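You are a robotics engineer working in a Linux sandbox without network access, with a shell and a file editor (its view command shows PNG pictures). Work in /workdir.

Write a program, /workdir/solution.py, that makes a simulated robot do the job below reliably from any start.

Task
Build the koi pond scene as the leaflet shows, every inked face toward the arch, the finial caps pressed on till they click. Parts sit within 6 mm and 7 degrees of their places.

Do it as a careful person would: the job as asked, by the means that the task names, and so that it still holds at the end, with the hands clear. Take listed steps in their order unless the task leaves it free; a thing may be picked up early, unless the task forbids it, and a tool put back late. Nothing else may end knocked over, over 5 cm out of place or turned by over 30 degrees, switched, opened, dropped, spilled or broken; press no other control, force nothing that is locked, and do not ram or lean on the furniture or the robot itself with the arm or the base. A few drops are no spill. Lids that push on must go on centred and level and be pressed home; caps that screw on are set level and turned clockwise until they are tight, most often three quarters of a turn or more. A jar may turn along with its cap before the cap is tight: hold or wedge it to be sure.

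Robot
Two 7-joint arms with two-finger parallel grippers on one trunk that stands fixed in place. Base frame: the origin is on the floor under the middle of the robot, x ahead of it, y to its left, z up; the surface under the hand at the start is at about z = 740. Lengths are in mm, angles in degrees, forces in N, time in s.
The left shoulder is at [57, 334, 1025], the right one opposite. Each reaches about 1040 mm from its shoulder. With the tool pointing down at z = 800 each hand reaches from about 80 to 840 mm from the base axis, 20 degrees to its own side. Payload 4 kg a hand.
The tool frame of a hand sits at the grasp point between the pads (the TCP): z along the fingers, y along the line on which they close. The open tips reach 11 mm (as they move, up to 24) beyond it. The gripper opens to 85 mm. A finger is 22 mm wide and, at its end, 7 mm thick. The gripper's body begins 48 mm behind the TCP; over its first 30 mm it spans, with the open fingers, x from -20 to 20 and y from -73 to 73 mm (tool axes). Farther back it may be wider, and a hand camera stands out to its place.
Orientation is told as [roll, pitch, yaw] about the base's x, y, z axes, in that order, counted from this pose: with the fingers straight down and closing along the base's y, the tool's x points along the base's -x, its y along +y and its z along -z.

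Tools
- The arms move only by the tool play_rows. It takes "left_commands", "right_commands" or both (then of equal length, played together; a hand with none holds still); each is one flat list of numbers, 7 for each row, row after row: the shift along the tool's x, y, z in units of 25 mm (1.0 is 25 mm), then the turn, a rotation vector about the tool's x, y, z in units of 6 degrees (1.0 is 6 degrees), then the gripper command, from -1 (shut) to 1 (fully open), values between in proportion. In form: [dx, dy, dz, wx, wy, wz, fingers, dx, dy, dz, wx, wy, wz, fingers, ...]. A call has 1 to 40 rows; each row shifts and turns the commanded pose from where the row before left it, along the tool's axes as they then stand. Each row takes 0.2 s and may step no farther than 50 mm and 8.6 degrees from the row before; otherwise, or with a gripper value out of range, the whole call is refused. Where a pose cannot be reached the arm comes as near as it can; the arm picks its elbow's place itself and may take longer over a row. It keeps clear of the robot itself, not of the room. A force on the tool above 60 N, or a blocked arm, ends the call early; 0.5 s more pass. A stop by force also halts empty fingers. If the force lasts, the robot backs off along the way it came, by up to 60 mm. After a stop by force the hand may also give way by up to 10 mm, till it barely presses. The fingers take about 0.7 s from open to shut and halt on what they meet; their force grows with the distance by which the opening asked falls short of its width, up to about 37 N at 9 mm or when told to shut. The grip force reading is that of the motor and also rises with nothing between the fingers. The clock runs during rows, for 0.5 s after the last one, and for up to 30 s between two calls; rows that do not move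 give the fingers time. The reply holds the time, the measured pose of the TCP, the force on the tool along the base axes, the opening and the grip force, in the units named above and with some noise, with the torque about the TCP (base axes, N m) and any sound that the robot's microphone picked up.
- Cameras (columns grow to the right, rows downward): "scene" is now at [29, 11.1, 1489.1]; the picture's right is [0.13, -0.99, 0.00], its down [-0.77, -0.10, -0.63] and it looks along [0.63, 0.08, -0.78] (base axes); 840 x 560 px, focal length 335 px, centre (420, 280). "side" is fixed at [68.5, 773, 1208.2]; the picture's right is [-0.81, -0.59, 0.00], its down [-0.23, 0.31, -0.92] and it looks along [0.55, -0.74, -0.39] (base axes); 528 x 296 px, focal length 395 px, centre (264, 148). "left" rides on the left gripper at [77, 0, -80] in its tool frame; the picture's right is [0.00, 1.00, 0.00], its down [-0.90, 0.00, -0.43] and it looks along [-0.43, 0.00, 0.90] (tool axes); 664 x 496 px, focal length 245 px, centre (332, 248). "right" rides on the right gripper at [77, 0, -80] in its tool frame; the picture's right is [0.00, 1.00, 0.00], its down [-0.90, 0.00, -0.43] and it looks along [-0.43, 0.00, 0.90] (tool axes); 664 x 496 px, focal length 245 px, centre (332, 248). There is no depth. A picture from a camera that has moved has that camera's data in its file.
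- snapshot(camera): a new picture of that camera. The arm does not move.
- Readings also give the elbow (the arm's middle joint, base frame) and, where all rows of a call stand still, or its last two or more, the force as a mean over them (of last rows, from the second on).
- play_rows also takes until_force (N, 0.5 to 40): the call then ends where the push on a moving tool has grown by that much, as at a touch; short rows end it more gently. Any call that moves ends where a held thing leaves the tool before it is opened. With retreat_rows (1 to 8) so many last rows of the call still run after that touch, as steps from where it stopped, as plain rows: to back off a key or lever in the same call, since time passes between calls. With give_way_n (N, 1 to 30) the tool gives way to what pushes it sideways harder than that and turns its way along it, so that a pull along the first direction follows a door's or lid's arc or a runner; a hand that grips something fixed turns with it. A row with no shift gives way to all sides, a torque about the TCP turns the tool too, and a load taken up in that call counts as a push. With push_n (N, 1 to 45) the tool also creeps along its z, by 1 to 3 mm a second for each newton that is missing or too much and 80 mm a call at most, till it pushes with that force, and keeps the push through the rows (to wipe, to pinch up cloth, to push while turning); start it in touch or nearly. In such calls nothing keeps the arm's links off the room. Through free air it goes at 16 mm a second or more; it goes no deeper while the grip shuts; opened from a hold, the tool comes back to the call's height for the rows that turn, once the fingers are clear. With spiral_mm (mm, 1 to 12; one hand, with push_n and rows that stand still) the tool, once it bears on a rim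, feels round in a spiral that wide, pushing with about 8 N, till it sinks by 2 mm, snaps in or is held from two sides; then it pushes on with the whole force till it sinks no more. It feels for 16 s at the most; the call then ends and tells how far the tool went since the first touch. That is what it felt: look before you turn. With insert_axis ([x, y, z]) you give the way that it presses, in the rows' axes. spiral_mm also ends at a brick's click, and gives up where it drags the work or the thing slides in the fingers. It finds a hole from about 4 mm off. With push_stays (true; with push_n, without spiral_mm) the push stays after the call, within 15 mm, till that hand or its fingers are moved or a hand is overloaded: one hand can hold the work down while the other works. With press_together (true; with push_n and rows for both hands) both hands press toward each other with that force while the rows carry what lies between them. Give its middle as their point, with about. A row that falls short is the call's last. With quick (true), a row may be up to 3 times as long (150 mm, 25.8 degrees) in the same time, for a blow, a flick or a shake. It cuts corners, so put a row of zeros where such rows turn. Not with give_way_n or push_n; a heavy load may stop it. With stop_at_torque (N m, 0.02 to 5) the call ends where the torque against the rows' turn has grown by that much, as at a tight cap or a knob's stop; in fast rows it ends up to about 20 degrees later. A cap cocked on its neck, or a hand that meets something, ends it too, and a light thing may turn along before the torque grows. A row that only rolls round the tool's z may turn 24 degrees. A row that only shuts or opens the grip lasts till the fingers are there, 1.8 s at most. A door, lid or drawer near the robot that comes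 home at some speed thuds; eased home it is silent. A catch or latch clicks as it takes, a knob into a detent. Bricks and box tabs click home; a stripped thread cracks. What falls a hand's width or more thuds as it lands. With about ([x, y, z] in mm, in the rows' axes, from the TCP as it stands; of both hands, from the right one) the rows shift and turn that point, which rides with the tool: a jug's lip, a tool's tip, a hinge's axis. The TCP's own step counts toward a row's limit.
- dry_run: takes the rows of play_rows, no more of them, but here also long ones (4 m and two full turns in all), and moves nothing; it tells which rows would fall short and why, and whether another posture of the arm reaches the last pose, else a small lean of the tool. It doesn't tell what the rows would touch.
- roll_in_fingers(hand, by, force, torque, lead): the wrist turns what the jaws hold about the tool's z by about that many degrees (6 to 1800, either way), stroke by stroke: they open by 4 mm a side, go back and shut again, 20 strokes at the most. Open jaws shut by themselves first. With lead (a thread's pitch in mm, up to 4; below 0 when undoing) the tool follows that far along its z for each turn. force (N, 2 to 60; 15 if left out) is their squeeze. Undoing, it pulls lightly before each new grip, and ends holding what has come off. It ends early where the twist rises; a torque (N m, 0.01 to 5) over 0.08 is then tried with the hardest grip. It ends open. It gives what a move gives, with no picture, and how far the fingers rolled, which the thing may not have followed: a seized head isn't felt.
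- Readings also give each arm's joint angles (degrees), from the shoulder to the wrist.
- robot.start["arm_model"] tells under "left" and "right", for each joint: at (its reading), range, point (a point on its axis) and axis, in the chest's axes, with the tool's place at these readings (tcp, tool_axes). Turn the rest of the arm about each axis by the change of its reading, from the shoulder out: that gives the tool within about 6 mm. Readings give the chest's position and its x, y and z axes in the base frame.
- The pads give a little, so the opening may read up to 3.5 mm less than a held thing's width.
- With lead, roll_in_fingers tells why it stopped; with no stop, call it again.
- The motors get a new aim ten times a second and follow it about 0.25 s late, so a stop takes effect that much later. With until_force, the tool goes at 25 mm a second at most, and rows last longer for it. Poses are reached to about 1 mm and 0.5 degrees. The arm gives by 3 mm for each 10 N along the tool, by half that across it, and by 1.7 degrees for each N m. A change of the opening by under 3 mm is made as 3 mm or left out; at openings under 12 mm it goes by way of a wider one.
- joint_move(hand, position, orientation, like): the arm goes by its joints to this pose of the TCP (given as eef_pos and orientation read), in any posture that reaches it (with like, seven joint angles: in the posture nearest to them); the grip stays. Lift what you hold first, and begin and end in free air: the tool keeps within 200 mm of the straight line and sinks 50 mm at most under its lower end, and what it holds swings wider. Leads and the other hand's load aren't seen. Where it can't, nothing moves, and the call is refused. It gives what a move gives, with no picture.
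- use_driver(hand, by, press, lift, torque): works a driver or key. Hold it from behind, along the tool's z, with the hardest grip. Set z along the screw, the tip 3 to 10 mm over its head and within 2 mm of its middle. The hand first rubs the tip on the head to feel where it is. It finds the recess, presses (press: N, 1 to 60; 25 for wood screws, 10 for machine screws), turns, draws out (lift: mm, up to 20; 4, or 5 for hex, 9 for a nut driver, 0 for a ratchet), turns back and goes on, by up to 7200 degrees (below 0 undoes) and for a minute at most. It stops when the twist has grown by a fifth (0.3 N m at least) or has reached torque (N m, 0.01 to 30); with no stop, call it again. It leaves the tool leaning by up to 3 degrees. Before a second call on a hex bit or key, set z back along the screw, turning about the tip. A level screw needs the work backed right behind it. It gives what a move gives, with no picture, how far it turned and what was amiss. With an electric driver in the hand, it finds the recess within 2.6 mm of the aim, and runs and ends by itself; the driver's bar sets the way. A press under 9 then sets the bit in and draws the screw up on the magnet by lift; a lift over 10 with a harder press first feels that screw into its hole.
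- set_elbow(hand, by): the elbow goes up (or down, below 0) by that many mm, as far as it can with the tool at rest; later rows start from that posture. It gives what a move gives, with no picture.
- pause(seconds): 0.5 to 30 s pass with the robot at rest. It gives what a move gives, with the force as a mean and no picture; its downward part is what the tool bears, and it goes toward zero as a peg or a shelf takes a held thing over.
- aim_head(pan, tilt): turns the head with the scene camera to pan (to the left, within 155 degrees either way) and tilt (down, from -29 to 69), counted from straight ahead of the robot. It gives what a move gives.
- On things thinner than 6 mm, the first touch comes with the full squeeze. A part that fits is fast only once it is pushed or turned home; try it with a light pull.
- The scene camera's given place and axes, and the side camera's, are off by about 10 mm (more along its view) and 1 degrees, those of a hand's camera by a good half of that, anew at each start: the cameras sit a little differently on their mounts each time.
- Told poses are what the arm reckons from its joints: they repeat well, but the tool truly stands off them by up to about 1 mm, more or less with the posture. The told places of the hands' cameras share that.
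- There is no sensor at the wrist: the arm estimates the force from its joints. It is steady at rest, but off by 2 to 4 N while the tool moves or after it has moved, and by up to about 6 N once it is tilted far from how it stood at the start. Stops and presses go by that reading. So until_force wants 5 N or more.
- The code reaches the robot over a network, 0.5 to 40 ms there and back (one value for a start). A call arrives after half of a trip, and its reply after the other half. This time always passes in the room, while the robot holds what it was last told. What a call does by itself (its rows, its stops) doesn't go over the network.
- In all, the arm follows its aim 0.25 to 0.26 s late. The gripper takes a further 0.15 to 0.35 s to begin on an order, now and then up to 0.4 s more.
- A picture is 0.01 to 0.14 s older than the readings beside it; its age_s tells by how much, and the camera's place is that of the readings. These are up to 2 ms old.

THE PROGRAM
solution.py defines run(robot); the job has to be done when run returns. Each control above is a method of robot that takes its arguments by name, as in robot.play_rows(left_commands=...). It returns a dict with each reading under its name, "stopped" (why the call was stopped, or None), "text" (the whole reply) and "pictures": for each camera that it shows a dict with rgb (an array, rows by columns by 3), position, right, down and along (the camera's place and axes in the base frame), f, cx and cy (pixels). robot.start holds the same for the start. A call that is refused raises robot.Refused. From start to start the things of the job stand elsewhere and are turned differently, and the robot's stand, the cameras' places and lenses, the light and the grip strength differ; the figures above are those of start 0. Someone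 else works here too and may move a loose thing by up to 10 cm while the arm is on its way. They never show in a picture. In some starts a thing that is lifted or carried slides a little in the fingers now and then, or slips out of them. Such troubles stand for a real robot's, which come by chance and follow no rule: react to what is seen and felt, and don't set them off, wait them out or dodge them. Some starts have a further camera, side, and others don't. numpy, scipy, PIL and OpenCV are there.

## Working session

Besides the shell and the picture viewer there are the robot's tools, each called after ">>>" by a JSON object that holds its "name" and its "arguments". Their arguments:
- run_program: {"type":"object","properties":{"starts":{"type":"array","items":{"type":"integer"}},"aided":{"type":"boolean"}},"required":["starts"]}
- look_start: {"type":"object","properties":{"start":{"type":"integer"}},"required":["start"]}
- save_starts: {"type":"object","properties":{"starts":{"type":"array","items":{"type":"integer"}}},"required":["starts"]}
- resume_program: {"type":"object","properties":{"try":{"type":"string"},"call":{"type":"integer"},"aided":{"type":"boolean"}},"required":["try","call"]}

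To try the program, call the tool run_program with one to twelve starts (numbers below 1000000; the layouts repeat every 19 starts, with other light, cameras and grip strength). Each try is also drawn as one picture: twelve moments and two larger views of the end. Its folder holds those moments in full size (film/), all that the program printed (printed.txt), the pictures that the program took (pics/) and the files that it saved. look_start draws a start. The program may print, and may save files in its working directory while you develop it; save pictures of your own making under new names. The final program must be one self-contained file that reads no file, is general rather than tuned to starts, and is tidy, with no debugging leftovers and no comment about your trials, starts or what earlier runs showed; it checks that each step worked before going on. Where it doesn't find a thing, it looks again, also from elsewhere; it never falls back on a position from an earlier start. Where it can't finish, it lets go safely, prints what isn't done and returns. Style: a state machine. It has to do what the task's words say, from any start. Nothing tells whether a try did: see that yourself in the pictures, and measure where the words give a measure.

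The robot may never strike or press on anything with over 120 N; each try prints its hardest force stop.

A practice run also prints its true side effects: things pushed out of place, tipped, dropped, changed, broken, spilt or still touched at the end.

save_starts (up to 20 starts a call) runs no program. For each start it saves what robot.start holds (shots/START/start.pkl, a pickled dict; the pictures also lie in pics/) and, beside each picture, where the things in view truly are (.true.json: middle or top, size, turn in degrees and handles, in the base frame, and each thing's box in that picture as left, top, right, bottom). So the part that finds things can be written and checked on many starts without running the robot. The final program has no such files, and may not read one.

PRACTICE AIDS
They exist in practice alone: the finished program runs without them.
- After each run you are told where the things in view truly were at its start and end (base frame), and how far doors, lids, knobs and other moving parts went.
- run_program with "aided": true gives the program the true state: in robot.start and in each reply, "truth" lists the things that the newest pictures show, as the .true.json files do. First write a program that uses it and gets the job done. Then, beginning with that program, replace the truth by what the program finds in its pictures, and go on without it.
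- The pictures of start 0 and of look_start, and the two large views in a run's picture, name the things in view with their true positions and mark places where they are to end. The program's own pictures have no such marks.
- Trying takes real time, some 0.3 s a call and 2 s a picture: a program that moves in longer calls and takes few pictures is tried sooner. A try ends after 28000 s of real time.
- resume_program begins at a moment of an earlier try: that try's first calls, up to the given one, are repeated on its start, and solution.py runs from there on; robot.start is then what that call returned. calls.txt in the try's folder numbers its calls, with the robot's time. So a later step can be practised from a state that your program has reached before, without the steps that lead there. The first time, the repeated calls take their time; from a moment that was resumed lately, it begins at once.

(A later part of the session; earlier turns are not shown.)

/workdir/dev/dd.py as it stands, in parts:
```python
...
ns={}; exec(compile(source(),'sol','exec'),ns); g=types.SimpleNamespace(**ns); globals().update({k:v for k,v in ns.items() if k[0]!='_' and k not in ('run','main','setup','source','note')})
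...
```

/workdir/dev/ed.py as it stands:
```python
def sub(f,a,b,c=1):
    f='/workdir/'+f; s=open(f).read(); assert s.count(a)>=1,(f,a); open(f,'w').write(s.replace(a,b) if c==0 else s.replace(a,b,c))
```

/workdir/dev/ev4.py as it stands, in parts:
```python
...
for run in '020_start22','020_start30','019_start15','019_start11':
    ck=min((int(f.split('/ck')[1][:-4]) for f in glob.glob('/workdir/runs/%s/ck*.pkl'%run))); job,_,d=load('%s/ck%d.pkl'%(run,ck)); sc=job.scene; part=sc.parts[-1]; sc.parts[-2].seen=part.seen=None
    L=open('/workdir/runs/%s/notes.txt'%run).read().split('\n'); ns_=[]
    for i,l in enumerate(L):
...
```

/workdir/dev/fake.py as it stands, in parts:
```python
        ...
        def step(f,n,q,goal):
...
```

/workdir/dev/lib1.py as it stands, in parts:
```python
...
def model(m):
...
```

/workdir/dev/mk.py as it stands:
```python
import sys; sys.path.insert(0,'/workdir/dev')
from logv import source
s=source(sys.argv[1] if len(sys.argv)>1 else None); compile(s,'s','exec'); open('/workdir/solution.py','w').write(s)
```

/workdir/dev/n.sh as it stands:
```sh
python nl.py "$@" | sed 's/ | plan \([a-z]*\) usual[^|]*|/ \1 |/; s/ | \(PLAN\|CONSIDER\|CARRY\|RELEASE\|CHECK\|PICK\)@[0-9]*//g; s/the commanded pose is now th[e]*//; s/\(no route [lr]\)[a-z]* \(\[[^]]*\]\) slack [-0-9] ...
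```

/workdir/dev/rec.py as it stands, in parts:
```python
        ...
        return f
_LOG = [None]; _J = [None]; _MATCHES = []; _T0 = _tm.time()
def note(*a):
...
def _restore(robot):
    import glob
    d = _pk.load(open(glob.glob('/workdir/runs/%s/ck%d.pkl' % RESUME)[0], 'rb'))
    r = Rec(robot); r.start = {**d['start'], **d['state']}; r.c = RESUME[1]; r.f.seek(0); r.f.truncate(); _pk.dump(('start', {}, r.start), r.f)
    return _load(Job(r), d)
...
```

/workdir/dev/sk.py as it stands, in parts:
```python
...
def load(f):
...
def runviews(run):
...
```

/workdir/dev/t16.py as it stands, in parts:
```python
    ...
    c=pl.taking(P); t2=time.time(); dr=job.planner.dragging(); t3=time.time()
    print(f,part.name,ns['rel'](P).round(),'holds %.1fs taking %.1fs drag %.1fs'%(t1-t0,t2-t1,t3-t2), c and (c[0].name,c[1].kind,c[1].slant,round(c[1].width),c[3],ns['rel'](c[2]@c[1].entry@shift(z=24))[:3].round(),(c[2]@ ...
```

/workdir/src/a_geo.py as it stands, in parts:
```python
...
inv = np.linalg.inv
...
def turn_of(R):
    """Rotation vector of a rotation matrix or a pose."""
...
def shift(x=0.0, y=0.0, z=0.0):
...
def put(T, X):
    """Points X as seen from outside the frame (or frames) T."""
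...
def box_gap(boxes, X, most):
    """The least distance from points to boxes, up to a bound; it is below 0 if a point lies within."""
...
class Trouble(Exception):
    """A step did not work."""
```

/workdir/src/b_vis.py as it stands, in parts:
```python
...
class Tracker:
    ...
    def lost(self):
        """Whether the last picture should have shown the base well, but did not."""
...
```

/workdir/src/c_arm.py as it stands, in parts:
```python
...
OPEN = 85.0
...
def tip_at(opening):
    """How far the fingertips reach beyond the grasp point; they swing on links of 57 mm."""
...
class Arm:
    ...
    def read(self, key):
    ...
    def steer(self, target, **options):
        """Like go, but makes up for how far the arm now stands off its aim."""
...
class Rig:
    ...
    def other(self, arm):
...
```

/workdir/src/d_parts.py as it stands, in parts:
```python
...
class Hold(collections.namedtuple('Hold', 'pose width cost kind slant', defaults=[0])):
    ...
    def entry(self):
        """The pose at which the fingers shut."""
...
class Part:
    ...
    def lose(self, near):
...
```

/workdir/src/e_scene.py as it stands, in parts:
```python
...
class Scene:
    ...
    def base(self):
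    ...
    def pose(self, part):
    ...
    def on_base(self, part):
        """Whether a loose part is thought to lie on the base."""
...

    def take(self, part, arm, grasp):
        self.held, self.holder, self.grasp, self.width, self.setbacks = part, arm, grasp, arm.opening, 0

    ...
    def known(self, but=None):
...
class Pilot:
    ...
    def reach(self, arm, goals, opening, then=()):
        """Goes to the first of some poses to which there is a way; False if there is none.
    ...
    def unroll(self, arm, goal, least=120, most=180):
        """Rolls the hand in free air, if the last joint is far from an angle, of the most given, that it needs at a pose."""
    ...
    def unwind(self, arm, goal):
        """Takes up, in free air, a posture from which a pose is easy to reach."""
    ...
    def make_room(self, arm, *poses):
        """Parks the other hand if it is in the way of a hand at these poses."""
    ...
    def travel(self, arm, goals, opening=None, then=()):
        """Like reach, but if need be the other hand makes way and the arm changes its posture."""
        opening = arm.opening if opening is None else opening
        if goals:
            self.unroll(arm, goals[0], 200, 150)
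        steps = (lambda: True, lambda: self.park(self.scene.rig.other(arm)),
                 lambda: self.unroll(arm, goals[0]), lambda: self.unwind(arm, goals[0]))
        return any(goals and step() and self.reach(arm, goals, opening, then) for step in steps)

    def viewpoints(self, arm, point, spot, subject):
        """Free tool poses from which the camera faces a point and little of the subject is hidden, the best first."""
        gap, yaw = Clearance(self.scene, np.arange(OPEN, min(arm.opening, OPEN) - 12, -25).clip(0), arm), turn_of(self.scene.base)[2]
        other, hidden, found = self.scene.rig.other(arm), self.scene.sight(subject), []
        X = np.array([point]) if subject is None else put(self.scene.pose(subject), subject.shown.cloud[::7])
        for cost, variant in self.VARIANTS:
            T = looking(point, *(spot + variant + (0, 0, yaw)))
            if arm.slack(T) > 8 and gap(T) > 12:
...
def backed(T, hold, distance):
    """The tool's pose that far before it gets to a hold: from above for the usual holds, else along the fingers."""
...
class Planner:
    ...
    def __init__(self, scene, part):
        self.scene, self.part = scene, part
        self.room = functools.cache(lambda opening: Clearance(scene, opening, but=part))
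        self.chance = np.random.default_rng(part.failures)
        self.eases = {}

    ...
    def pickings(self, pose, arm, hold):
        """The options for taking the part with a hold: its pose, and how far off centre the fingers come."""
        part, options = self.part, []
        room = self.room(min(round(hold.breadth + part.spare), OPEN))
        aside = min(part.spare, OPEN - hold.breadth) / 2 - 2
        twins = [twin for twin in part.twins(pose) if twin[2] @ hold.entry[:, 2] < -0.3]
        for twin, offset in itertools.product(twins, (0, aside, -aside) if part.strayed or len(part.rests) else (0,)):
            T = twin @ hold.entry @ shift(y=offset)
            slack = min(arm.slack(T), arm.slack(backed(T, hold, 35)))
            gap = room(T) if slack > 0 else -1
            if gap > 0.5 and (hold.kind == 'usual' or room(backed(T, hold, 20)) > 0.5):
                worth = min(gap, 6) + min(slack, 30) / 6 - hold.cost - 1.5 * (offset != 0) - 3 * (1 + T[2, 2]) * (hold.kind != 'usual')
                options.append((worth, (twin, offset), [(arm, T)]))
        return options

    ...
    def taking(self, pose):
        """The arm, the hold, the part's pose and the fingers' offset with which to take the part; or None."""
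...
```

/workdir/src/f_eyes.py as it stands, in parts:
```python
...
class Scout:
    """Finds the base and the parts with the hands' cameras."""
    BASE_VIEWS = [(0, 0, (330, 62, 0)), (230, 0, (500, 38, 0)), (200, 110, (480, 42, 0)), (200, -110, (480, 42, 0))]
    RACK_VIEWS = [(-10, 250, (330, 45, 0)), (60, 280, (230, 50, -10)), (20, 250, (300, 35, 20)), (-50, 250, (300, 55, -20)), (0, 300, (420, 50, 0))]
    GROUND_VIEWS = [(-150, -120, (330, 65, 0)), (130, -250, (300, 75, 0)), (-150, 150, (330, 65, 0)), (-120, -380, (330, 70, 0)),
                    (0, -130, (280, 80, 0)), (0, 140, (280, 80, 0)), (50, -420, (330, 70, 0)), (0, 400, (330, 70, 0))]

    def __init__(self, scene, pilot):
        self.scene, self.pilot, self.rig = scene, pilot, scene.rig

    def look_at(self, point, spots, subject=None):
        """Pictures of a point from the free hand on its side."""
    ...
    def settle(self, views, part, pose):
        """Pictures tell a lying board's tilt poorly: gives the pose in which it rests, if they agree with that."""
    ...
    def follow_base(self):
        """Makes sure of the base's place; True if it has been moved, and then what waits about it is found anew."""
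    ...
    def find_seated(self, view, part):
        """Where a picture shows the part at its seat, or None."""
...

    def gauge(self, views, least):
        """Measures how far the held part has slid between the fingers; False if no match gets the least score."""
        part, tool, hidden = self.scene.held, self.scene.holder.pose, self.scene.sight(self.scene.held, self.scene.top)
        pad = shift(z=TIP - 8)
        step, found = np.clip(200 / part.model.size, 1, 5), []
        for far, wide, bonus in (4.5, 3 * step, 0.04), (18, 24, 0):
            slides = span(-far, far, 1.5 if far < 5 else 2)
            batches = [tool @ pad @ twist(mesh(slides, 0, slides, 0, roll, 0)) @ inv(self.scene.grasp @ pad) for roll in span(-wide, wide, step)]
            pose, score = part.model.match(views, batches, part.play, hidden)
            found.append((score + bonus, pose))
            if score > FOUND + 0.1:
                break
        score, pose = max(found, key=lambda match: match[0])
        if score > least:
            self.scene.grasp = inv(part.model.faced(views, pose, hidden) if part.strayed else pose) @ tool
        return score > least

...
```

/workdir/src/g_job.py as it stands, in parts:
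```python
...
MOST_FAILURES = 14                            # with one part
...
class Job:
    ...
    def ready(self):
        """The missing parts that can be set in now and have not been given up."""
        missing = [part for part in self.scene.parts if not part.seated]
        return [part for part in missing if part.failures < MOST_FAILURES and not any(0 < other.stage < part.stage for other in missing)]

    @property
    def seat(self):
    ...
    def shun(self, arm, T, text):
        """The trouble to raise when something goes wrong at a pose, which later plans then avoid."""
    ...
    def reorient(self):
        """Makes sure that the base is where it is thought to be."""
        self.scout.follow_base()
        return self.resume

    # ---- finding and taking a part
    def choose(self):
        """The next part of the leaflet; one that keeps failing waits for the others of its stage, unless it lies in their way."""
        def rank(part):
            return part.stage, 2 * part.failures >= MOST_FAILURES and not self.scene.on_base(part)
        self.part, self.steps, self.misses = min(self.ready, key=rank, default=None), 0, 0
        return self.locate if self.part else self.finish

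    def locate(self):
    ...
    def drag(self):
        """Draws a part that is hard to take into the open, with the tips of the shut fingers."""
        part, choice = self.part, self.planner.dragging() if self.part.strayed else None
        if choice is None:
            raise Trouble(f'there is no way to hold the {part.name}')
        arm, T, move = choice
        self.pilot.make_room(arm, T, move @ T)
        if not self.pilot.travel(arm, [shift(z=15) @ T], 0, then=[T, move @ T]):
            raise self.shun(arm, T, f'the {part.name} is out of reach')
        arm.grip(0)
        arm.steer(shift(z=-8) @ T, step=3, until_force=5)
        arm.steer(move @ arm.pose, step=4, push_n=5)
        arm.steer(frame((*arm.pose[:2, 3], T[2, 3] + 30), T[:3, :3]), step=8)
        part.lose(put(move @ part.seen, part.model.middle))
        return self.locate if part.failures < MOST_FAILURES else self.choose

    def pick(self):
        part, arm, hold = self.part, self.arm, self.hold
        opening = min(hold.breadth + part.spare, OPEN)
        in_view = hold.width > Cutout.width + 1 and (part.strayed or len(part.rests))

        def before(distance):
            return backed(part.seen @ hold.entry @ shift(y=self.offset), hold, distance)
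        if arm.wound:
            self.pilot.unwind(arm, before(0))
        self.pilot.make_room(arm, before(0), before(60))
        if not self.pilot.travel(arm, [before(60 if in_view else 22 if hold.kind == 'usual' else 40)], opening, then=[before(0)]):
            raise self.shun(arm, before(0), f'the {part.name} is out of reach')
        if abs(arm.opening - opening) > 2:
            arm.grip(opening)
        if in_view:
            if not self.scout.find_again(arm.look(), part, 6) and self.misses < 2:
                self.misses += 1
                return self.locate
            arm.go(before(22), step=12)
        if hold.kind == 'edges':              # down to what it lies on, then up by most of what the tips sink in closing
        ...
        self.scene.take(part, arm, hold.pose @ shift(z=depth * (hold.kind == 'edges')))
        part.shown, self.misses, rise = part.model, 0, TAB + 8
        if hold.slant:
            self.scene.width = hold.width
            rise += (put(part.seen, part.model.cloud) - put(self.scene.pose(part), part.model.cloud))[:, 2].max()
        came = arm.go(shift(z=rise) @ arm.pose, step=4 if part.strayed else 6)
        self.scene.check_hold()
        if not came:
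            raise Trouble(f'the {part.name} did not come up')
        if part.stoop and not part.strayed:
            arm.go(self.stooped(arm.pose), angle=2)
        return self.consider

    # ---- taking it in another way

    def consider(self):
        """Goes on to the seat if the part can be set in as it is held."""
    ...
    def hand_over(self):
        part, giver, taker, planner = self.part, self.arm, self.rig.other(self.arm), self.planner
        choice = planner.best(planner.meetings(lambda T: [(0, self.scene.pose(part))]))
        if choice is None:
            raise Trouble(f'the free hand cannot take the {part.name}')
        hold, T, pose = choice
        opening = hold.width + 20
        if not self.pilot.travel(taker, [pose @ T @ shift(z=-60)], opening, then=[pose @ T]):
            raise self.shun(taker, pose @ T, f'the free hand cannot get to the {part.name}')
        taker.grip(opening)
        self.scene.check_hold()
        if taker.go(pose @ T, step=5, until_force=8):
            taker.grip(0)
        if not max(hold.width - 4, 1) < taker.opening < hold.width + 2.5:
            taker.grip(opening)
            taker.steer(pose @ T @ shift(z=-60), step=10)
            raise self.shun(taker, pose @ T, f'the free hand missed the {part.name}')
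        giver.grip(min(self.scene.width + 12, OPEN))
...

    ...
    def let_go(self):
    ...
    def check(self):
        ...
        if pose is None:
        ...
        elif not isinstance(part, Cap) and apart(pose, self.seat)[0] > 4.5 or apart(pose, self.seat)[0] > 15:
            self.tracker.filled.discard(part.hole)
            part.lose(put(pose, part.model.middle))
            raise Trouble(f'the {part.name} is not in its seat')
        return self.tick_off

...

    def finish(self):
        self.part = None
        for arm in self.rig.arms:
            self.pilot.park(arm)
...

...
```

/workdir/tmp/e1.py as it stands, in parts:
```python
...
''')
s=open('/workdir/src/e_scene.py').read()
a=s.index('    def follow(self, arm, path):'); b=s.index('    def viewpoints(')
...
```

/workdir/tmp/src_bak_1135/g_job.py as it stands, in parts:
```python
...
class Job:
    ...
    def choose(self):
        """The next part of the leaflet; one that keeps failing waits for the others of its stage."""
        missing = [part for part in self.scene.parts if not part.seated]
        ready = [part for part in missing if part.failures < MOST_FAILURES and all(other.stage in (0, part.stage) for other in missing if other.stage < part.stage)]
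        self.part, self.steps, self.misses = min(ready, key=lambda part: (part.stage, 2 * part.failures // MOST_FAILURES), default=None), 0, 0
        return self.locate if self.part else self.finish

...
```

```bash
cd /workdir/dev; export PYTHONPATH=.:$PYTHONPATH; python - <<'E'
from ed import sub
sub('src/e_scene.py', '''        return any(goals and step() and self.reach(arm, goals, opening, then) for step in steps)
''', '''        return any(goals and step() and self.reach(arm, goals, opening, then) for step in steps)

    def approach(self, arm, opening, start, *then):
        """Takes an empty hand, in an easy posture, to the start of some poses at which it is to work."""
        if arm.wound:
            self.unwind(arm, then[0])
        self.make_room(arm, shift(z=40) @ start, *then)
        return self.travel(arm, [start], opening, then)
''')
sub('src/e_scene.py', '''        self.chance = np.random.default_rng(part.failures)
''', '''        self.others = np.vstack([np.zeros(3), *(put(pose, other.model.cloud) for other, pose in scene.known(but=part))])
        self.chance = np.random.default_rng(part.failures)
''')
sub('src/e_scene.py', '''        """The options for taking the part with a hold: its pose, and how far off centre the fingers come."""
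        part, options = self.part, []
        room = self.room(min(round(hold.breadth + part.spare), OPEN))
        aside = min(part.spare, OPEN - hold.breadth) / 2 - 2
''', '''        """The options for taking the part, and nothing else, with a hold: its pose, and how far off centre the fingers come."""
        part, options, opening = self.part, [], min(round(hold.breadth + self.part.spare), OPEN)
        room, jaws = self.room(opening), np.array([[(-13, -opening / 2, -25), (13, opening / 2, tip_at(hold.width) - 1)]])
        aside = min(part.spare, OPEN - hold.breadth) / 2 - 2
''')
sub('src/e_scene.py', '''            if gap > 0.5 and (hold.kind == 'usual' or room(backed(T, hold, 20)) > 0.5):
''', '''            if gap > 0.5 and (hold.kind == 'usual' or room(backed(T, hold, 20)) > 0.5) and box_gap(jaws, put(inv(T), self.others), 1) > 0:
''')
sub('src/g_job.py', '''        self.pilot.make_room(arm, T, move @ T)
        if not self.pilot.travel(arm, [shift(z=15) @ T], 0, then=[T, move @ T]):
''', '''        if not self.pilot.approach(arm, 0, shift(z=15) @ T, T, move @ T):
''')
sub('src/g_job.py', '''        if arm.wound:
            self.pilot.unwind(arm, before(0))
        self.pilot.make_room(arm, before(0), before(60))
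        if not self.pilot.travel(arm, [before(60 if in_view else 22 if hold.kind == 'usual' else 40)], opening, then=[before(0)]):
''', '''        if not self.pilot.approach(arm, opening, before(60 if in_view else 22 if hold.kind == 'usual' else 40), before(0)):
''')
sub('src/g_job.py', '''        if not self.pilot.travel(taker, [pose @ T @ shift(z=-60)], opening, then=[pose @ T]):
''', '''        if not self.pilot.approach(taker, opening, pose @ T @ shift(z=-60), pose @ T):
''')
E
grep -n -A14 "^def box_gap\|^def hand_boxes\|^def tip_at" ../src/*.py | cut -d- -f3- | cut -c1-200; cat sk.py | head -20; grep -n "def match" -A32 ../src/d_models.py | cut -c1-190
```

```text
../src/a_geo.py:89:def box_gap(boxes, X, most):
    """The least distance from points to boxes, up to a bound; it is below 0 if a point lies within."""
    X = X[((X > boxes[:, 0].min(0) - most) & (X < boxes[:, 1].max(0) + most)).all(1)]
    outside = np.maximum(boxes[:, :1] - X, X - boxes[:, 1:])
    return (norm(np.maximum(outside, 0), axis=2) + np.minimum(outside.max(2), 0)).min(initial=most)


def boxes_hide(boxes, eye, X):
    """Which of the points lie behind any of the boxes."""
    d = np.where(np.abs(X - eye) < 1e-6, 1e-6, X - eye)
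    a, b = (boxes[:, :1] - eye) / d, (boxes[:, 1:] - eye) / d
    near, far = np.minimum(a, b).max(2), np.maximum(a, b).min(2)
    return ((near < far) & (near > 0) & (near < 1)).any(0)



../src/c_arm.py:11:def tip_at(opening):
    """How far the fingertips reach beyond the grasp point; they swing on links of 57 mm."""
    return TIP - 57 + np.sqrt(57 ** 2 - (opening / 2 - 6) ** 2)


../src/c_arm.py:16:def hand_boxes(opening):
    """Boxes that hold the hand, as their low and high corners in the tool frame."""
    h, tip = opening / 2, tip_at(opening)
    boxes = [((-20, -40, -80), (20, 40, -48)), ((-38, -45, -120), (38, 45, -80)), ((38, -47, -122), (100, 47, -78)),
             ((-47, -47, -165), (80, 47, -120)), ((-50, -50, -360), (50, 50, -165))]
    for x, inner, outer, back, front in ((11, h, h + 7.5, tip - 38, tip), (7.5, h, h + 13, tip - 38, tip - 4),
                                         (15, h, h + 28, tip - 44, tip - 38), (20, 0.7 * h, h + 36, tip - 54, tip - 44),
                                         (20, 0.5 * h, h + 41, tip - 65, tip - 54), (20, 0.3 * h, h + 48, tip - 77, tip - 65),
                                         (20, 0, 62 + 0.26 * h, -80, tip - 77)):
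        outer = min(outer, 73)
        boxes += [((-x, inner, back), (x, outer, front)), ((-x, -outer, back), (x, -inner, front))]
    return np.array(boxes, float)


def hand_cloud(opening, step, margin=0):
from dd import *
from h1 import show
def load(f):
    d=pickle.load(open(glob.glob('/workdir/runs/'+f)[0],'rb')); r=types.SimpleNamespace(start={**d['start'],**d['state']},c=0,t=0,n=0,Refused=KeyError)
    job=ns['_load'](Job(r),d); ns['_J'][0]=job; ns['_LOG'][0]=io.StringIO(); ns['_SEEKS']=False; views=[]
    for w in d.get('views',[]):
        v=View.__new__(View); vars(v).update(w); views.append(v)
    return job,views,d
if __name__=='__main__':
    ims=[]
    for f in sys.argv[1:]:
        job,views,d=load(f); ims+=show(views,job.part.model,d['found'][0],'%s %.2f'%(d['part'],d['found'][1]),size=330)
    save(grid(ims,4),'sk')
def runviews(run):
    P=pics(run); out=[]
    with open(glob.glob('/workdir/runs/%s/views.pkl'%run)[0],'rb') as f:
        while True:
            try: w,B=pickle.load(f)
            except EOFError: break
            v=View.__new__(View); vars(v).update(w); v.rgb=np.float32(P[v.n-1]); v.base=B; out.append(v)
134:    def match(self, views, batches, free, hidden):
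135-        """The best pose out of batches of like poses, refined in all the pictures, and its score in the first."""
136-        view, leaders = views[0], []
137-        for poses in batches:
138-            scores = self.scores(view, poses, hidden, gap=2.2, most=70)
139-            leaders += [(scores[i] - 0.04 * k, poses[i]) for k, i in enumerate(np.argsort(-scores)[:4])]
140-        leaders.sort(key=lambda leader: -leader[0])
141-        fitted = [self.refine(views, pose, free, hidden) for _, pose in leaders[:4]]
142-        return max(((pose, self.scores(view, pose[None], hidden)[0]) for pose in fitted), key=lambda found: found[1])
143-
144-    def sweep(self, views, turns, low, high, step, taken):
145-        """Tries each rotation at all the places of a grid; gives each one's best pose, the best first.
146-
147-        The part lies between the corners `low` and `high` in x and y, and so does its lowest point in z.
148-        `taken` marks in each picture the pixels that belong to other things.
149-        """
150-        hull = self.cloud[ConvexHull(self.cloud).vertices] @ turns.transpose(0, 2, 1)
151-        xs, ys, zs = (np.arange(a, b, step) for a, b in zip(low, high + (0, 0, np.ptp(hull[..., 2], axis=1).max() + 3 * step)))
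152-        grid, strides = mesh(zs, xs, ys)[:, [1, 2, 0]], np.array([len(ys), 1, len(xs) * len(ys)])
153-        centre, count = (low + high) / 2 + (0, 0, 20), int((high[2] - low[2]) / step + 1) * strides[2]
154-
155-        @functools.cache
156-        def volumes(j, ink):
157-            pixels = views[j].project(grid).reshape(-1, len(ys), 2).astype(np.float32)
158-            radius = max(1, round(step * views[j].f / norm(views[j].eye - centre)))
159-            return [views[j].pick(pixels, image * ~taken[j], cv2.INTER_NEAREST).ravel() for image in borders(views[j], ink, radius)]
160-        found = []
161-        for R, corner in zip(turns, hull.min(1)):
162-            total, expected = np.zeros(count, np.uint8), 0
163-            for j, view in enumerate(views):
164-                eye = (view.eye - centre) @ R
165-                X, _, along, out, inks = self.contour(eye + self.middle)
166-                n = int(85 / len(views) * self.facing(eye))
```

```bash
cd /workdir/dev; export PYTHONPATH=.:$PYTHONPATH OMP_NUM_THREADS=1 OPENBLAS_NUM_THREADS=1; cat > t21.py <<'E'
from sk import *
run=sys.argv[1]; V=runviews(run); notes=open(glob.glob('/workdir/runs/%s/notes.txt'%run)[0]).read().split('\n')
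cks=sorted(int(re.findall(r'ck(\d+)',f)[0]) for f in glob.glob('/workdir/runs/%s/ck*.pkl'%run))
last=None; done=[]
for l in notes:
    w=l.split()
    if len(w)>3 and w[2]=='look': last=(int(w[0]),int(w[4][1:]))
    if len(w)>3 and w[2]=='FOLLOW' and w[3]=='False':
        ck=max(c for c in cks if c<=last[0]); job,_,d=load('%s/ck%d.pkl'%(run,ck)); v=[v for v in V if v.n==last[1]][0]
        job.tracker.x[38:]=np.r_[v.base[:3,3],turn_of(v.base)[2]]; t0=time.time(); out=[]
        for p in job.scene.parts:
            if p.seated:
                ns['_MATCHES'].clear(); job.scout.find_seated(v,p); out.append('%s %.2f'%(p.name.replace('left ','l').replace('right ','r')[:6],ns['_MATCHES'][0][4]))
        print(last,'%.0fs'%(time.time()-t0),' | '.join(out),flush=True)
E
sed -i '1s/.*/from sk import *\nimport re/' t21.py; python t21.py 031_start44 | tail -7; python t21.py 030_start7 | tail -6;  python t21.py 029_start6 | tail -4; python t21.py 028_start52 | tail -4
```

```text
(551, 90) 0s lreed 0.45
(1154, 177) 1s lreed 0.70 | rreed 0.69 | sky 0.83 | blue w 0.52 | orange 0.28 | white  0.01 | teal w 0.17
(1250, 196) 1s lreed 0.66 | rreed 0.68 | sky 0.84 | blue w 0.54 | orange 0.23 | white  0.02 | teal w 0.11
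(1321, 209) 1s lreed 0.66 | rreed 0.70 | sky 0.82 | blue w 0.84 | orange 0.72 | white  0.00 | teal w 0.13
(1405, 220) 1s lreed 0.67 | rreed 0.68 | sky 0.83 | blue w 0.81 | orange 0.68 | white  0.00 | teal w 0.09
(1502, 239) 1s lreed 0.71 | rreed 0.68 | sky 0.83 | blue w 0.82 | orange 0.68 | white  0.00 | teal w 0.09
(1635, 256) 1s lreed 0.65 | rreed 0.68 | sky 0.84 | blue w 0.82 | orange 0.67 | white  0.00 | teal w 0.09
(1016, 151) 1s lreed 0.69 | rreed 0.66 | sky 0.83 | blue w 0.85 | orange 0.68 | teal w 0.74 | yellow 0.65
(1212, 175) 1s lreed 0.71 | rreed 0.70 | sky 0.87 | blue w 0.83 | orange 0.71 | teal w 0.77 | yellow 0.68
(1308, 194) 1s lreed 0.69 | rreed 0.71 | sky 0.87 | blue w 0.83 | orange 0.74 | teal w 0.76 | yellow 0.71
(1372, 207) 1s lreed 0.68 | rreed 0.70 | sky 0.86 | blue w 0.84 | orange 0.74 | teal w 0.78 | yellow 0.71
(1456, 217) 1s lreed 0.69 | rreed 0.70 | sky 0.83 | blue w 0.79 | orange 0.65 | teal w 0.85 | yellow 0.53
(1566, 241) 1s lreed 0.68 | rreed 0.70 | sky 0.82 | blue w 0.79 | orange 0.62 | teal w 0.88 | yellow 0.53
(925, 101) 1s lreed 0.60 | rreed 0.64 | blue w 0.75 | orange 0.69 | white  0.66 | teal w 0.86
(1100, 124) 1s lreed 0.60 | rreed 0.61 | blue w 0.76 | orange 0.69 | white  0.68 | teal w 0.49 | yellow 0.65 | red ko 0.70
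(1320, 156) 1s lreed 0.52 | rreed 0.60 | blue w 0.76 | orange 0.65 | white  0.67 | teal w 0.50 | yellow 0.65 | red ko 0.70
(1415, 171) 1s lreed 0.56 | rreed 0.64 | blue w 0.74 | orange 0.67 | white  0.68 | teal w 0.51 | yellow 0.69 | red ko 0.69
(668, 87) 1s lreed 0.63 | rreed 0.66 | sky 0.92 | blue w 0.76 | orange 0.68 | white  0.63 | teal w 0.58 | yellow 0.75 | red ko 0.67
```

```bash
cd /workdir/dev; export PYTHONPATH=.:$PYTHONPATH; python - <<'E'
from ed import sub
sub('src/f_eyes.py', '''    def gauge(self, views, least):
''', '''    def take_stock(self):
        """Looks over the parts that have been set in; those that no picture shows in their seats are lost."""
        scene = self.scene
        missing = [part for part in scene.parts if part.seated and not isinstance(part, Cap)]
        for spot in self.STOCK_VIEWS:
            for view in self.look_at(scene.base[:3, 3], [spot]) if missing else ():
                missing = [part for part in missing if self.find_seated(view, part) is None]
        for part in missing:
            print(f'The {part.name} is no longer seen in its seat.')
            part.failures += 3
            scene.unseat(part, put(scene.pose(part), part.model.middle))

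    def gauge(self, views, least):
''')
sub('src/f_eyes.py', '''    RACK_VIEWS = [''', '''    STOCK_VIEWS = [(330, 62, 0), (300, 42, 0), (280, 45, 35), (280, 45, -35)]
    RACK_VIEWS = [''')
sub('src/e_scene.py', '''    def take(self, part, arm, grasp):
''', '''    def unseat(self, part, near):
        self.rig.tracker.filled.discard(part.hole)
        part.lose(near)

    def take(self, part, arm, grasp):
''')
sub('src/g_job.py', '''            self.tracker.filled.discard(part.hole)
            part.lose(put(pose, part.model.middle))
''', '''            self.scene.unseat(part, put(pose, part.model.middle))
''')
sub('src/g_job.py', '''        """The missing parts that can be set in now and have not been given up."""
        missing = [part for part in self.scene.parts if not part.seated]
        return [part for part in missing if part.failures < MOST_FAILURES and not any(0 < other.stage < part.stage for other in missing)]
''', '''        """The missing parts that can be set in now and have not been given up; any that lie on the base hold up the others."""
        missing = [part for part in self.scene.parts if not part.seated]
        due = [part for part in missing if part.failures < MOST_FAILURES and not any(0 < other.stage < part.stage for other in missing)]
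        return [part for part in due if self.scene.on_base(part)] or due
''')
sub('src/g_job.py', '''        """Makes sure that the base is where it is thought to be."""
        self.scout.follow_base()
        return self.resume
''', '''        """Makes sure that the base is where it is thought to be, with the parts that are in."""
        self.scout.follow_base()
        self.scout.take_stock()
        return self.resume
''')
sub('src/g_job.py', '''        """The next part of the leaflet; one that keeps failing waits for the others of its stage, unless it lies in their way."""
        def rank(part):
            return part.stage, 2 * part.failures >= MOST_FAILURES and not self.scene.on_base(part)
        self.part, self.steps, self.misses = min(self.ready, key=rank, default=None), 0, 0
        return self.locate if self.part else self.finish
''', '''        """The next part of the leaflet; one that keeps failing waits for the others of its stage."""
        self.part = min(self.ready, key=lambda part: (part.stage, 2 * part.failures >= MOST_FAILURES), default=None)
        self.steps = self.misses = 0
        return self.locate if self.part else self.inspect
''')
sub('src/g_job.py', '''    def finish(self):
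        self.part = None
''', '''    def inspect(self):
        """Looks the whole scene over once more."""
        self.scout.take_stock()
        return self.choose if self.ready else self.finish

    def finish(self):
''')
sub('src/g_job.py', '''            raise Trouble(f'the {part.name} did not come up')
''', '''            raise Trouble(f'the {part.name} did not come up')
        if arm.opening > 1.5 * hold.width:
            arm.steer(before(0), step=3, until_force=8)
            self.let_go()
            part.lose(part.near)
            self.scene.jolted = True
            raise self.shun(arm, before(0), f'something else came up with the {part.name}')
''')
E
cat > t22.py <<'E'
from sk import *
for f in sys.argv[1:]:
    job,views,d=load(f); part=job.part; P=job.scout.settle(views,part,d['found'][0]); part.seen=P; part.failures=1; pl=job.planner; t1=time.time()
    c=pl.taking(P); t2=time.time()
    print(f,part.name,ns['rel'](P).round(),'taking %.1fs'%(t2-t1), c and (c[0].name,c[1].kind,c[1].slant,round(c[1].width),c[3],put(c[1].pose,(0,0,24)).round(),ns['rel'](c[2]@c[1].entry@shift(z=24))[:3].round(),(c[2]@c[1].entry)[:3,2].round(2)),flush=True)
E
export OMP_NUM_THREADS=1 OPENBLAS_NUM_THREADS=1; cd ../runs; L=$(ls 031_start44/seek{128,708,852,9[45]?,1069}_* 2>/dev/null); cd ../dev; python t22.py $L; ls ../runs/031_start44/seek* | wc -l
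```

```text
031_start44/seek1069_27.pkl yellow koi [-16.  -5.  13.  -1.  23.   6.] taking 18.8s ('left', 'edges', 0, 20, 0, array([-1.,  0.,  3.]), array([-16.,  -5.,  16.]), array([ 0.92,  0.09, -0.39]))
031_start44/seek128_8.pkl left reed [  42. -166.    9.   -3.   36.   -9.] taking 8.3s ('right', 'faces', 28, 3, 0, array([  0.,   9., 100.]), array([ 106., -159.,   88.]), array([-0.01,  0.36, -0.93]))
031_start44/seek708_22.pkl right reed [ -32. -242.    6.  -61.  -29. -131.] taking 9.5s ('right', 'faces', 28, 3, 0, array([ -0.,   9., 100.]), array([  34., -192.,   65.]), array([ 0.09, -0.61, -0.79]))
031_start44/seek852_23.pkl orange koi [-18. -52.  12.   2.  45.   3.] taking 11.2s ('left', 'edges', 0, 10, 0, array([-1.,  0., 30.]), array([  2., -52.,  34.]), array([ 0.71,  0.06, -0.7 ]))
031_start44/seek957_25.pkl white koi [  13. -128.    0.  -68.   -1.   -4.] taking 27.5s ('right', 'faces', 0, 3, -6.5, array([ 0., -4., 54.]), array([ 14., -80.,  24.]), array([ 0.06,  0.6 , -0.8 ]))
26
```

```bash
cd /workdir/dev; export OMP_NUM_THREADS=1 OPENBLAS_NUM_THREADS=1; cat fd.py | head -30 | cut -c1-200; (timeout 400 python fake.py 16 > ../tmp/fa.txt 2>&1 &) ; timeout 400 python fake.py 18 > ../tmp/fb.txt 2>&1; sleep 10; cat ../tmp/fa.txt ../tmp/fb.txt | cut -c1-300; tail -22 ../tmp/f18_0/notes.txt | cut -c1-140
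```

```text
"""drop recovery in the stand-in: python fd.py cases [layout]"""
from fake import *
ORDER=['left reed','right reed','sky','blue wave','orange koi','white koi','teal wave','yellow koi','red koi','green wave','left lily','right lily','pebbles','left post','right post','beam','left cap'
FILES=sorted(glob.glob('/workdir/runs/*/drop_*.pkl'),key=lambda f:(f.split('/')[3],ORDER.index(f.split('drop_')[1][:-4].replace('_',' ').rstrip('0123456789'))))
def one(k,s):
    d=pickle.load(open(FILES[k],'rb')); P=np.linalg.inv(d['base'])@pickle.load(open('/workdir/tmp/g%d.pkl'%k,'rb'))[0]; i=ORDER.index(d['part'])
    def prep(ns,T,B,F):
        def drop(f,n):
            J=ns['_J'][0]
            if J.about is None or ns['norm']((T[d['part']]-B@P)[:2,3])>60 and J.height>45 and not hasattr(f,'n'): f.n=1; return False
            if not hasattr(f,'n'): return False
            f.drop=None; T[d['part']]=B@P; lose=J.part.lose
            J.part.lose=lambda near,c=[0]:(lose(near if c[0] else ns['put'](B@P,J.part.model.middle)+(15,-20,40)),c.__setitem__(0,1)); return True
        F.drop=drop
        setup=ns['setup']
        def setup2(job):
            setup(job)
            for p,(a,b) in zip(job.scene.parts[:i],d['parts']):
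                if not b: p.seated=False; p.failures=99; T[p.name]=ns['shift'](z=-999)
        if DROPSET: ns['setup']=setup2
    print(k,d['part'],np.round(P[:3,3]),'nx',P[:3,0].round(2),end=' ')
    play(s,100+k,only=[i],prep=prep)
    N=open('notes.txt').read().split('slipped out')[-1]
    print('      ',' '.join(l.split()[2].lower() if l.split()[2]!='plan' else '('+' '.join(l.split()[3:5])+')' for l in N.split('\n')[1:] if len(l.split())>2 and (l.split()[2].isupper() or l.split()[2
DROPSET=True
if __name__=='__main__':
    for k in eval(sys.argv[1]): one(k,int(sys.argv[2]) if len(sys.argv)>2 else 0)
18 0 t 723 real 93 swings 0 noroute 0 | The scene is built. |  []
 703  710.5     match green wave 1 0.10 [-38.   -0.    0.8  -0.    0.    0. ]
 703  710.5     match lily 1 0.80 [-57.   26.    0.8  -0.    0.   -0. ]
 703  710.5     match lily 1 0.80 [-57.   26.    0.8  -0.    0.   -0. ]
 703  710.5     match lily 1 0.80 [-57.  -26.    0.8  -0.    0.   -0. ]
 703  710.5     match lily 1 0.80 [-57.  -26.    0.8  -0.    0.   -0. ]
 703  710.5     match pebbles 1 0.80 [-76.   -0.    0.8   0.    0.    0. ]
 703  710.5     match pebbles 1 0.80 [-76.   -0.    0.8   0.    0.    0. ]
 703  710.5     match post 1 0.80 [-76.   99.    0.8  -0.   -0.    0. ]
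 703  710.5     match post 1 0.80 [-76.   99.    0.8  -0.   -0.    0. ]
 703  710.5     match post 1 0.80 [-76.  -99.    0.8  -0.   -0.   -0. ]
 703  710.5     match post 1 0.80 [-76.  -99.    0.8  -0.   -0.   -0. ]
 703  710.5     match beam 1 0.80 [-76.   -0.  115.8  -0.    0.    0. ]
 703  710.5     match beam 1 0.80 [-76.   -0.  115.8  -0.    0.    0. ]
 708  718.7     set_elbow right {'by': 400} None [] F [0. 0. 0.] op 85.0 z 925.65 q [-108  -46 -144   70  170  -54  -44]
 710  719.7   look right #110 100 100 [615. 150. 769.   0.] err [0. 0. 0.] q [-108  -46 -144   70  170  -54  -44]
 710  719.7     match yellow koi 1 0.80 [-19.   50.    0.8  -0.    0.   -0. ]
 710  719.7     match yellow koi 1 0.80 [-19.   50.    0.8  -0.    0.   -0. ]
 710  719.7     match red koi 1 0.80 [-19.  -50.    0.8   0.   -0.    0. ]
 710  719.7     match red koi 1 0.80 [-19.  -50.    0.8   0.   -0.    0. ]
 710  719.7     match green wave 1 0.80 [-38.   -0.    0.8  -0.    0.    0. ]
 710  719.7     match green wave 1 0.80 [-38.   -0.    0.8  -0.    0.    0. ]
 710  719.7 FINISH   real 92
```

```bash
cd /workdir/dev; export PYTHONPATH=.:$PYTHONPATH; python - <<'E'
from ed import sub
sub('src/e_scene.py', '''        if goals:
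            self.unroll(arm, goals[0], 200, 150)
''', '''        if goals and not (arm.wound and self.scene.holder is not arm and self.unwind(arm, goals[0])):
            self.unroll(arm, goals[0], 200, 150)
''')
sub('src/e_scene.py', '''        """Takes an empty hand, in an easy posture, to the start of some poses at which it is to work."""
        if arm.wound:
            self.unwind(arm, then[0])
''', '''        """Takes an empty hand to the start of some poses at which it is to work."""
''')
E
export OMP_NUM_THREADS=1 OPENBLAS_NUM_THREADS=1; cat ../tmp/fa.txt; (timeout 500 python fake.py 16,2 > ../tmp/fa.txt 2>&1 &) ; timeout 500 python fake.py 18,17 > ../tmp/fb.txt 2>&1; sleep 10; cat ../tmp/fa.txt ../tmp/fb.txt | cut -c1-300
```

```text
16 0 t 786 real 103 swings 7 noroute 1 | The scene is built. |  []
16 0 t 819 real 108 swings 9 noroute 0 | The scene is built. |  []
18 0 t 746 real 97 swings 1 noroute 0 | The scene is built. |  []
17 0 t 871 real 102 swings 11 noroute 0 | The scene is built. |  []
```

```bash
cd /workdir/dev; sleep 20; cat ../tmp/fa.txt | cut -c1-200; python mk.py; tail -3 ../solution.py
```

```text
16 0 t 819 real 108 swings 9 noroute 0 | The scene is built. |  []
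2 0 t 716 real 102 swings 1 noroute 1 | The scene is built. |  []
    try: main(job)
    except Exception: _tb.print_exc(file=_LOG[0]); _LOG[0].flush(); print(_tb.format_exc()[-600:])
def main(job): job.run()
```

>>> {"name": "run_program", "arguments": {"starts": [54]}}

```text
start 54: the program ran to its end; ended at 993 s after 764 calls; force stops 0; side effects: none; picture: runs/032_start54/film.png
truly, at the start (base frame, mm): sky panel middle [650.0, 355.0, 822.0], turned -90.0 degrees; reed cutout middle [650.0, -75.0, 813.0], turned -90.0 degrees; reed cutout middle [650.0, -235.0, 813.0], turned -90.0 degrees; wave panel middle [590.0, 355.0, 794.0], turned -90.0 degrees; koi cutout middle [575.0, -235.0, 801.0], turned -90.0 degrees; koi cutout middle [575.0, -65.0, 801.0], turned -90.0 degrees; wave panel middle [530.0, 355.0, 786.0], turned -90.0 degrees; koi cutout middle [575.0, -150.0, 792.0], turned -90.0 degrees; koi cutout middle [500.0, -235.0, 792.0], turned -90.0 degrees; wave panel middle [470.0, 355.0, 778.0], turned -90.0 degrees; lily cutout middle [500.0, -70.0, 782.0], turned -90.0 degrees; lily cutout middle [500.0, -150.0, 782.0], turned -90.0 degrees; pebble panel middle [410.0, 355.0, 771.0], turned -90.0 degrees; arch post middle [650.0, -128.0, 829.0], turned -90.0 degrees; arch post middle [650.0, -182.0, 829.0], turned -90.0 degrees; arch beam middle [418.0, 100.0, 757.0], turned -90.0 degrees
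truly, at the end (base frame, mm): sky panel middle [641.0, 100.0, 825.0], turned -90.0 degrees; reed cutout middle [622.0, 40.0, 816.0], turned -90.0 degrees; reed cutout middle [622.0, 161.0, 816.0], turned -91.0 degrees; wave panel middle [603.0, 100.0, 797.0], turned -90.0 degrees; koi cutout middle [584.0, 132.0, 804.0], turned -91.0 degrees; koi cutout middle [584.0, 68.0, 804.0], turned -90.0 degrees; wave panel middle [565.0, 100.0, 789.0], turned -90.0 degrees; koi cutout middle [546.0, 150.0, 795.0], turned -90.0 degrees; koi cutout middle [546.0, 50.0, 795.0], turned -90.0 degrees; wave panel middle [527.0, 100.0, 781.0], turned -90.0 degrees; lily cutout middle [508.0, 74.0, 785.0], turned -90.0 degrees; lily cutout middle [508.0, 126.0, 785.0], turned -90.0 degrees; pebble panel middle [489.0, 101.0, 774.0], turned -90.0 degrees; arch post middle [489.0, 1.0, 832.0], turned -91.0 degrees; arch post middle [489.0, 199.0, 832.0], turned -89.0 degrees; arch beam middle [489.0, 100.0, 892.0], turned -90.0 degrees
The scene is built.
```

```bash
cd /workdir/dev; sh n.sh 032_start54 0 1800 | sed 's/ | ELBOW [a-z]*//g; s/ | no route [lr] \[[^]]*\]/ nr/g; s/ | unrolled [a-z]*/ U/g' | cut -c1-330; grep -c snap ../runs/032_start54/notes.txt; tail -60 ../runs/032_start54/notes.txt | awk '$3=="match"{printf "%s %s, ", $4, ($5 ~ /^[0-9]$/ ? $6 : $7)} $3=="look"||$3=="INSPECT"||$3=="FINISH"{print ""; print}' | cut -c1-700; grep "real" ../runs/032_start54/notes.txt | tail -1
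```

```text
 | FIND_BASE@0 | SWING left | SWING right | SURVEY@8 0.87 0.78 0.69 0.66 0.64 0.57 0.62 0.69 0.54 0.47 | seek beam 1 0.68 [-147 -0.3 -20 0 0 0.3] low -0.5 | seek cap 1 0.75 [-121 -184 -12 -54 78 54] low -2.1 | seek cap 1 0.72 [-161 -169 -23 0 0 -9.7] low -3.2 0.92 U U 0.91 0.72 0.93 0.94 0.72
84 LOCATE left reed 0.64 right A 0.70 I 0.75 0.83 0.83
118 LOCATE right reed 0.67 right A 0.76 I 0.78 0.84 0.84
154 LOCATE sky 0.69 left A 0.87 I 0.78 0.74 0.42
189 LOCATE blue wave 0.95 left A 0.79 I 0.87 0.89 0.46
222 LOCATE orange koi 0.74 right A 0.88 I 0.86 0.88 0.50
256 LOCATE white koi 0.83 right A 0.90 I 0.91 0.91 0.86
291 LOCATE teal wave 0.95 left A 0.83 I 0.89 0.91 0.36
324 LOCATE yellow koi 0.67 right A 0.85 I 0.84 0.87 0.86
359 LOCATE red koi 0.71 right A | SWING left 0.89 I 0.89 0.88 0.48
394 LOCATE green wave 0.85 left A 0.63 I 0.66 0.68 0.47
430 LOCATE left lily 0.78 right A 0.76 I 0.66 0.79 0.76
464 LOCATE right lily 0.76 right A 0.80 I 0.72 0.79 0.62
497 LOCATE pebbles 0.96 left A 0.66 I A 0.60 I A 0.63 I 0.69 0.74 0.52
548 LOCATE left post 0.90 right A 0.90 I 0.97 0.97
583 LOCATE right post 0.91 right A | SWING left 0.90 I 0.93 0.94
619 LOCATE beam | seek beam 2 0.88 [-147 -0.1 -21 0 0 0.1] low -1.0 left 0.91 A nr I 0.89 0.90 0.60
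675 LOCATE left cap | seek cap 2 0.86 [-111 -169 -12 111 29 -111] low -1.2 left 0.95 | FEEL@702 | PRESS@706 0.73 0.52
712 LOCATE right cap | seek cap 2 0.88 [-164 -158 -11 70 69 -70] low -0.7 left 0.93 | FEEL@739 | PRESS@743 0.78 0.57 | INSPECT@749 0.65 0.66 0.68 0.67 0.91 0.92 0.74 0.59 0.66 0.67 0.63 0.63 0.60 0.61 0.55 0.45 0.50 0.50 0.00 0.00 0.45 0.42 0.45 0.43 0.58 0.58 0.73 0.75 0.77 0.76 0.59 0.39 0.52 0.70 | FINISH@762
2

 730  947.7   look left #110 18 19 [565.24  99.82 768.42   0.04] err [-0.23 -0.02  0.03] q [ 45  56 -26  64  30  83  18]
cap 0.93, 
 741  963.5   look left #111 0 1 [565.24  99.82 768.42   0.04] err [-0.21 -0.09  0.25] q [-38  76 -76 108   2  22  86]

 749  973.5   look left #112 0 0 [565.24  99.82 768.42   0.04] err [-0.21 -0.09  0.25] q [-38  76 -77 109   2  21  86]
cap 0.78, cap 0.57, 
 749  973.5 INSPECT   real 1758

 758  984.8   look right #113 15 28 [565.24  99.82 768.42   0.04] err [-0.27  0.16  0.46] q [ 25  54 -61  53  48  91 111]
reed 0.65, reed 0.66, reed 0.68, reed 0.67, sky 0.91, sky 0.92, blue 0.74, blue 0.59, orange 0.66, orange 0.67, white 0.63, white 0.63, teal 0.60, teal 0.61, yellow 0.55, yellow 0.45, red 0.50, red 0.50, green 0.00, green 0.00, lily 0.45, lily 0.42, lily 0.45, lily 0.43, pebbles 0.58, pebbles 0.58, post 0.73, post 0.75, post 0.77, post 0.76, beam 0.59, beam 0.39, 
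 762  989.0   look right #114 25 32 [565.22  99.79 768.42   0.02] err [-0.29  0.31  0.73] q [ 28  46 -55  86  63  70  82]
green 0.52, green 0.70, 
 762  989.0 FINISH   real 1782
 762  989.0 FINISH   real 1782
```

View /workdir/runs/032_start54/film.png

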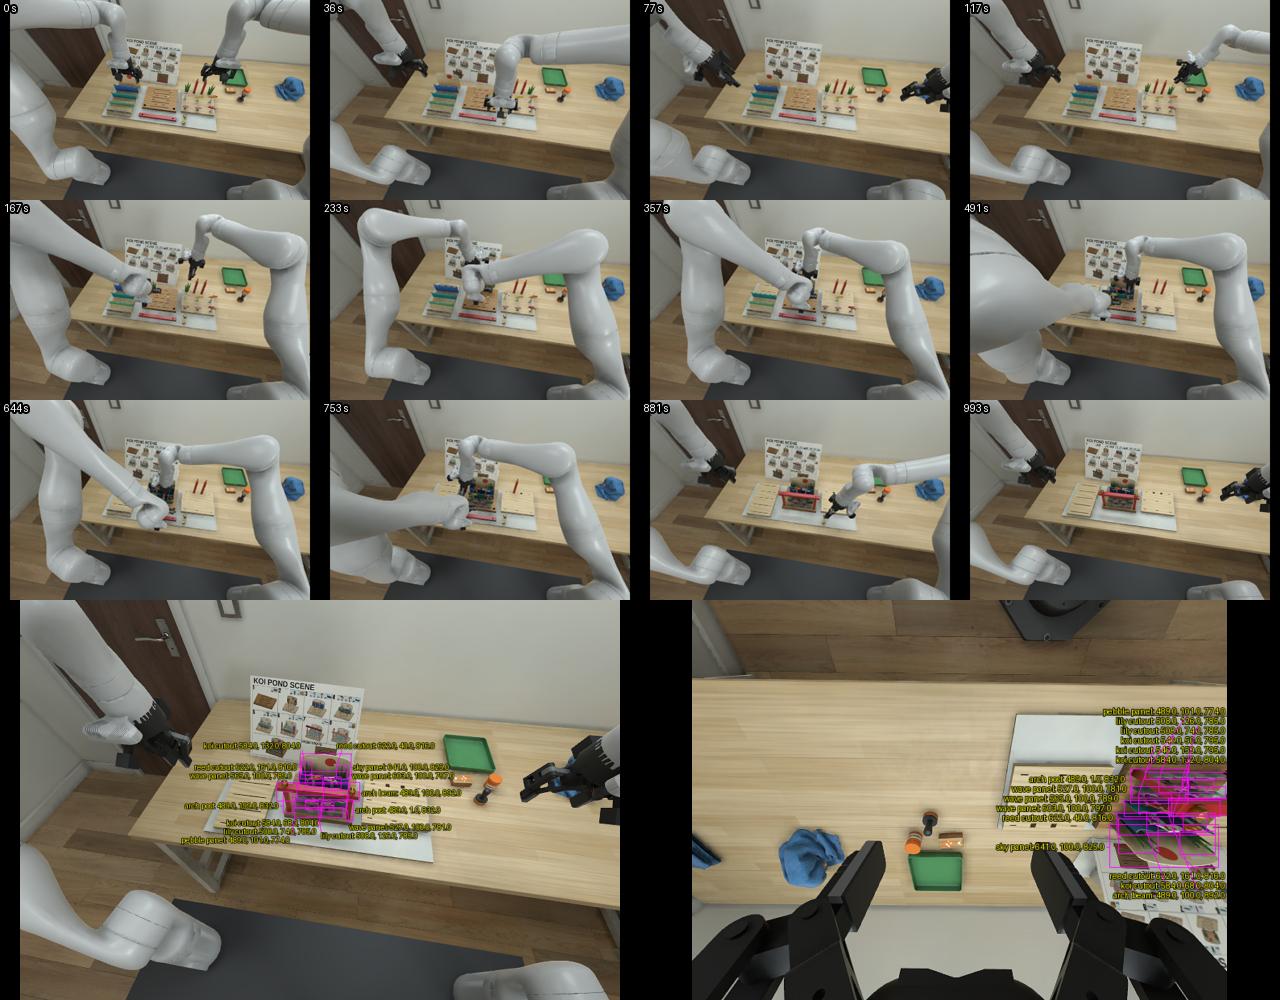

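```bash
cd /workdir; ps aux --sort=-%cpu | head -5 | cut -c1-160; uptime; for r in 023_start32 028_start52 031_start44 032_start54; do echo $r; grep -E "^ *[0-9]+ +[0-9.]+ (LOCATE|FINISH|SURVEY)" runs/$r/notes.txt | awk '{printf "%s:%s/%s ", $1, int($2), $NF}' | cut -c1-420; echo; done; awk '$1>=222 && $1<=256' runs/032_start54/notes.txt | grep real | cut -c1-50,100-140 
```

```text
USER       PID %CPU %MEM    VSZ   RSS TTY      STAT START   TIME COMMAND
root         1  0.2  0.3  67120 14844 ?        S<Ll Dec24   2:46 /process_api --firecracker-init --addr 0.0.0.0:2024 --max-ws-buffer-size 32768 --block-local-co
root      8205  0.2  0.0      0     0 ?        I    07:18   0:59 [kdamond.0]
root     10943  0.0  0.0      0     0 ?        I    13:00   0:00 [kworker/1:1-mm_percpu_wq]
 14:46:49 up 17:00,  0 users,  load average: 0.05, 0.10, 0.14
023_start32
8:13/9 82:99/75 111:138/114 145:178/147 183:236/197 217:285/241 250:329/290 282:364/324 315:409/374 348:453/421 381:490/459 414:536/508 447:578/564 484:622/613 516:662/658 551:710/703 582:747/740 629:808/805 668:875/875 721:944/952 760:1019/1037 

028_start52
8:12/7 76:87/71 93:121/97 128:186/161 204:316/286 240:369/333 295:449/396 331:501/437 364:547/491 398:585/546 457:638/612 494:695/683 530:740/744 557:770/783 714:987/1087 748:1030/1149 781:1067/1202 833:1118/1278 868:1168/1333 903:1209/1378 946:1263/1433 972:1306/1471 1017:1378/1546 1046:1427/1594 1089:1490/1652 

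031_start44
8:11/11 84:86/101 103:116/134 535:712/1021 636:907/1203 689:995/1296 746:1100/1395 784:1152/1453 817:1192/1497 835:1219/1533 912:1366/1709 930:1390/1730 1002:1521/1875 1034:1559/1913 1052:1586/1939 

032_start54
8:13/18 84:109/132 118:152/208 154:193/273 189:242/357 222:286/422 256:330/503 291:368/556 324:415/650 359:464/752 394:514/857 430:562/960 464:605/1059 497:645/1146 548:703/1258 583:751/1340 619:803/1428 675:869/1547 712:925/1658 762:989/1782 

 222  286.1 LOCATE orange koi  real 422
 226  289.7 PLAN orange koi  real 431
 226  289.7 PICK orange koi  real 432
 232  298.4 CONSIDER orange koi [  -8.39 -367.02  
 232  298.4 CARRY orange koi [  -8.39 -367.02   19
 241  314.5 ALIGN orange koi [ 1.89  0.34 27.36 -0
 248  322.2 INSERT orange koi [ 1.82  0.15 27.18  
 252  326.8 RELEASE orange koi [ 0.01  0.03  1.02 
 254  329.6 CHECK orange koi  real 502
 256  330.6 LOCATE white koi  real 503
```

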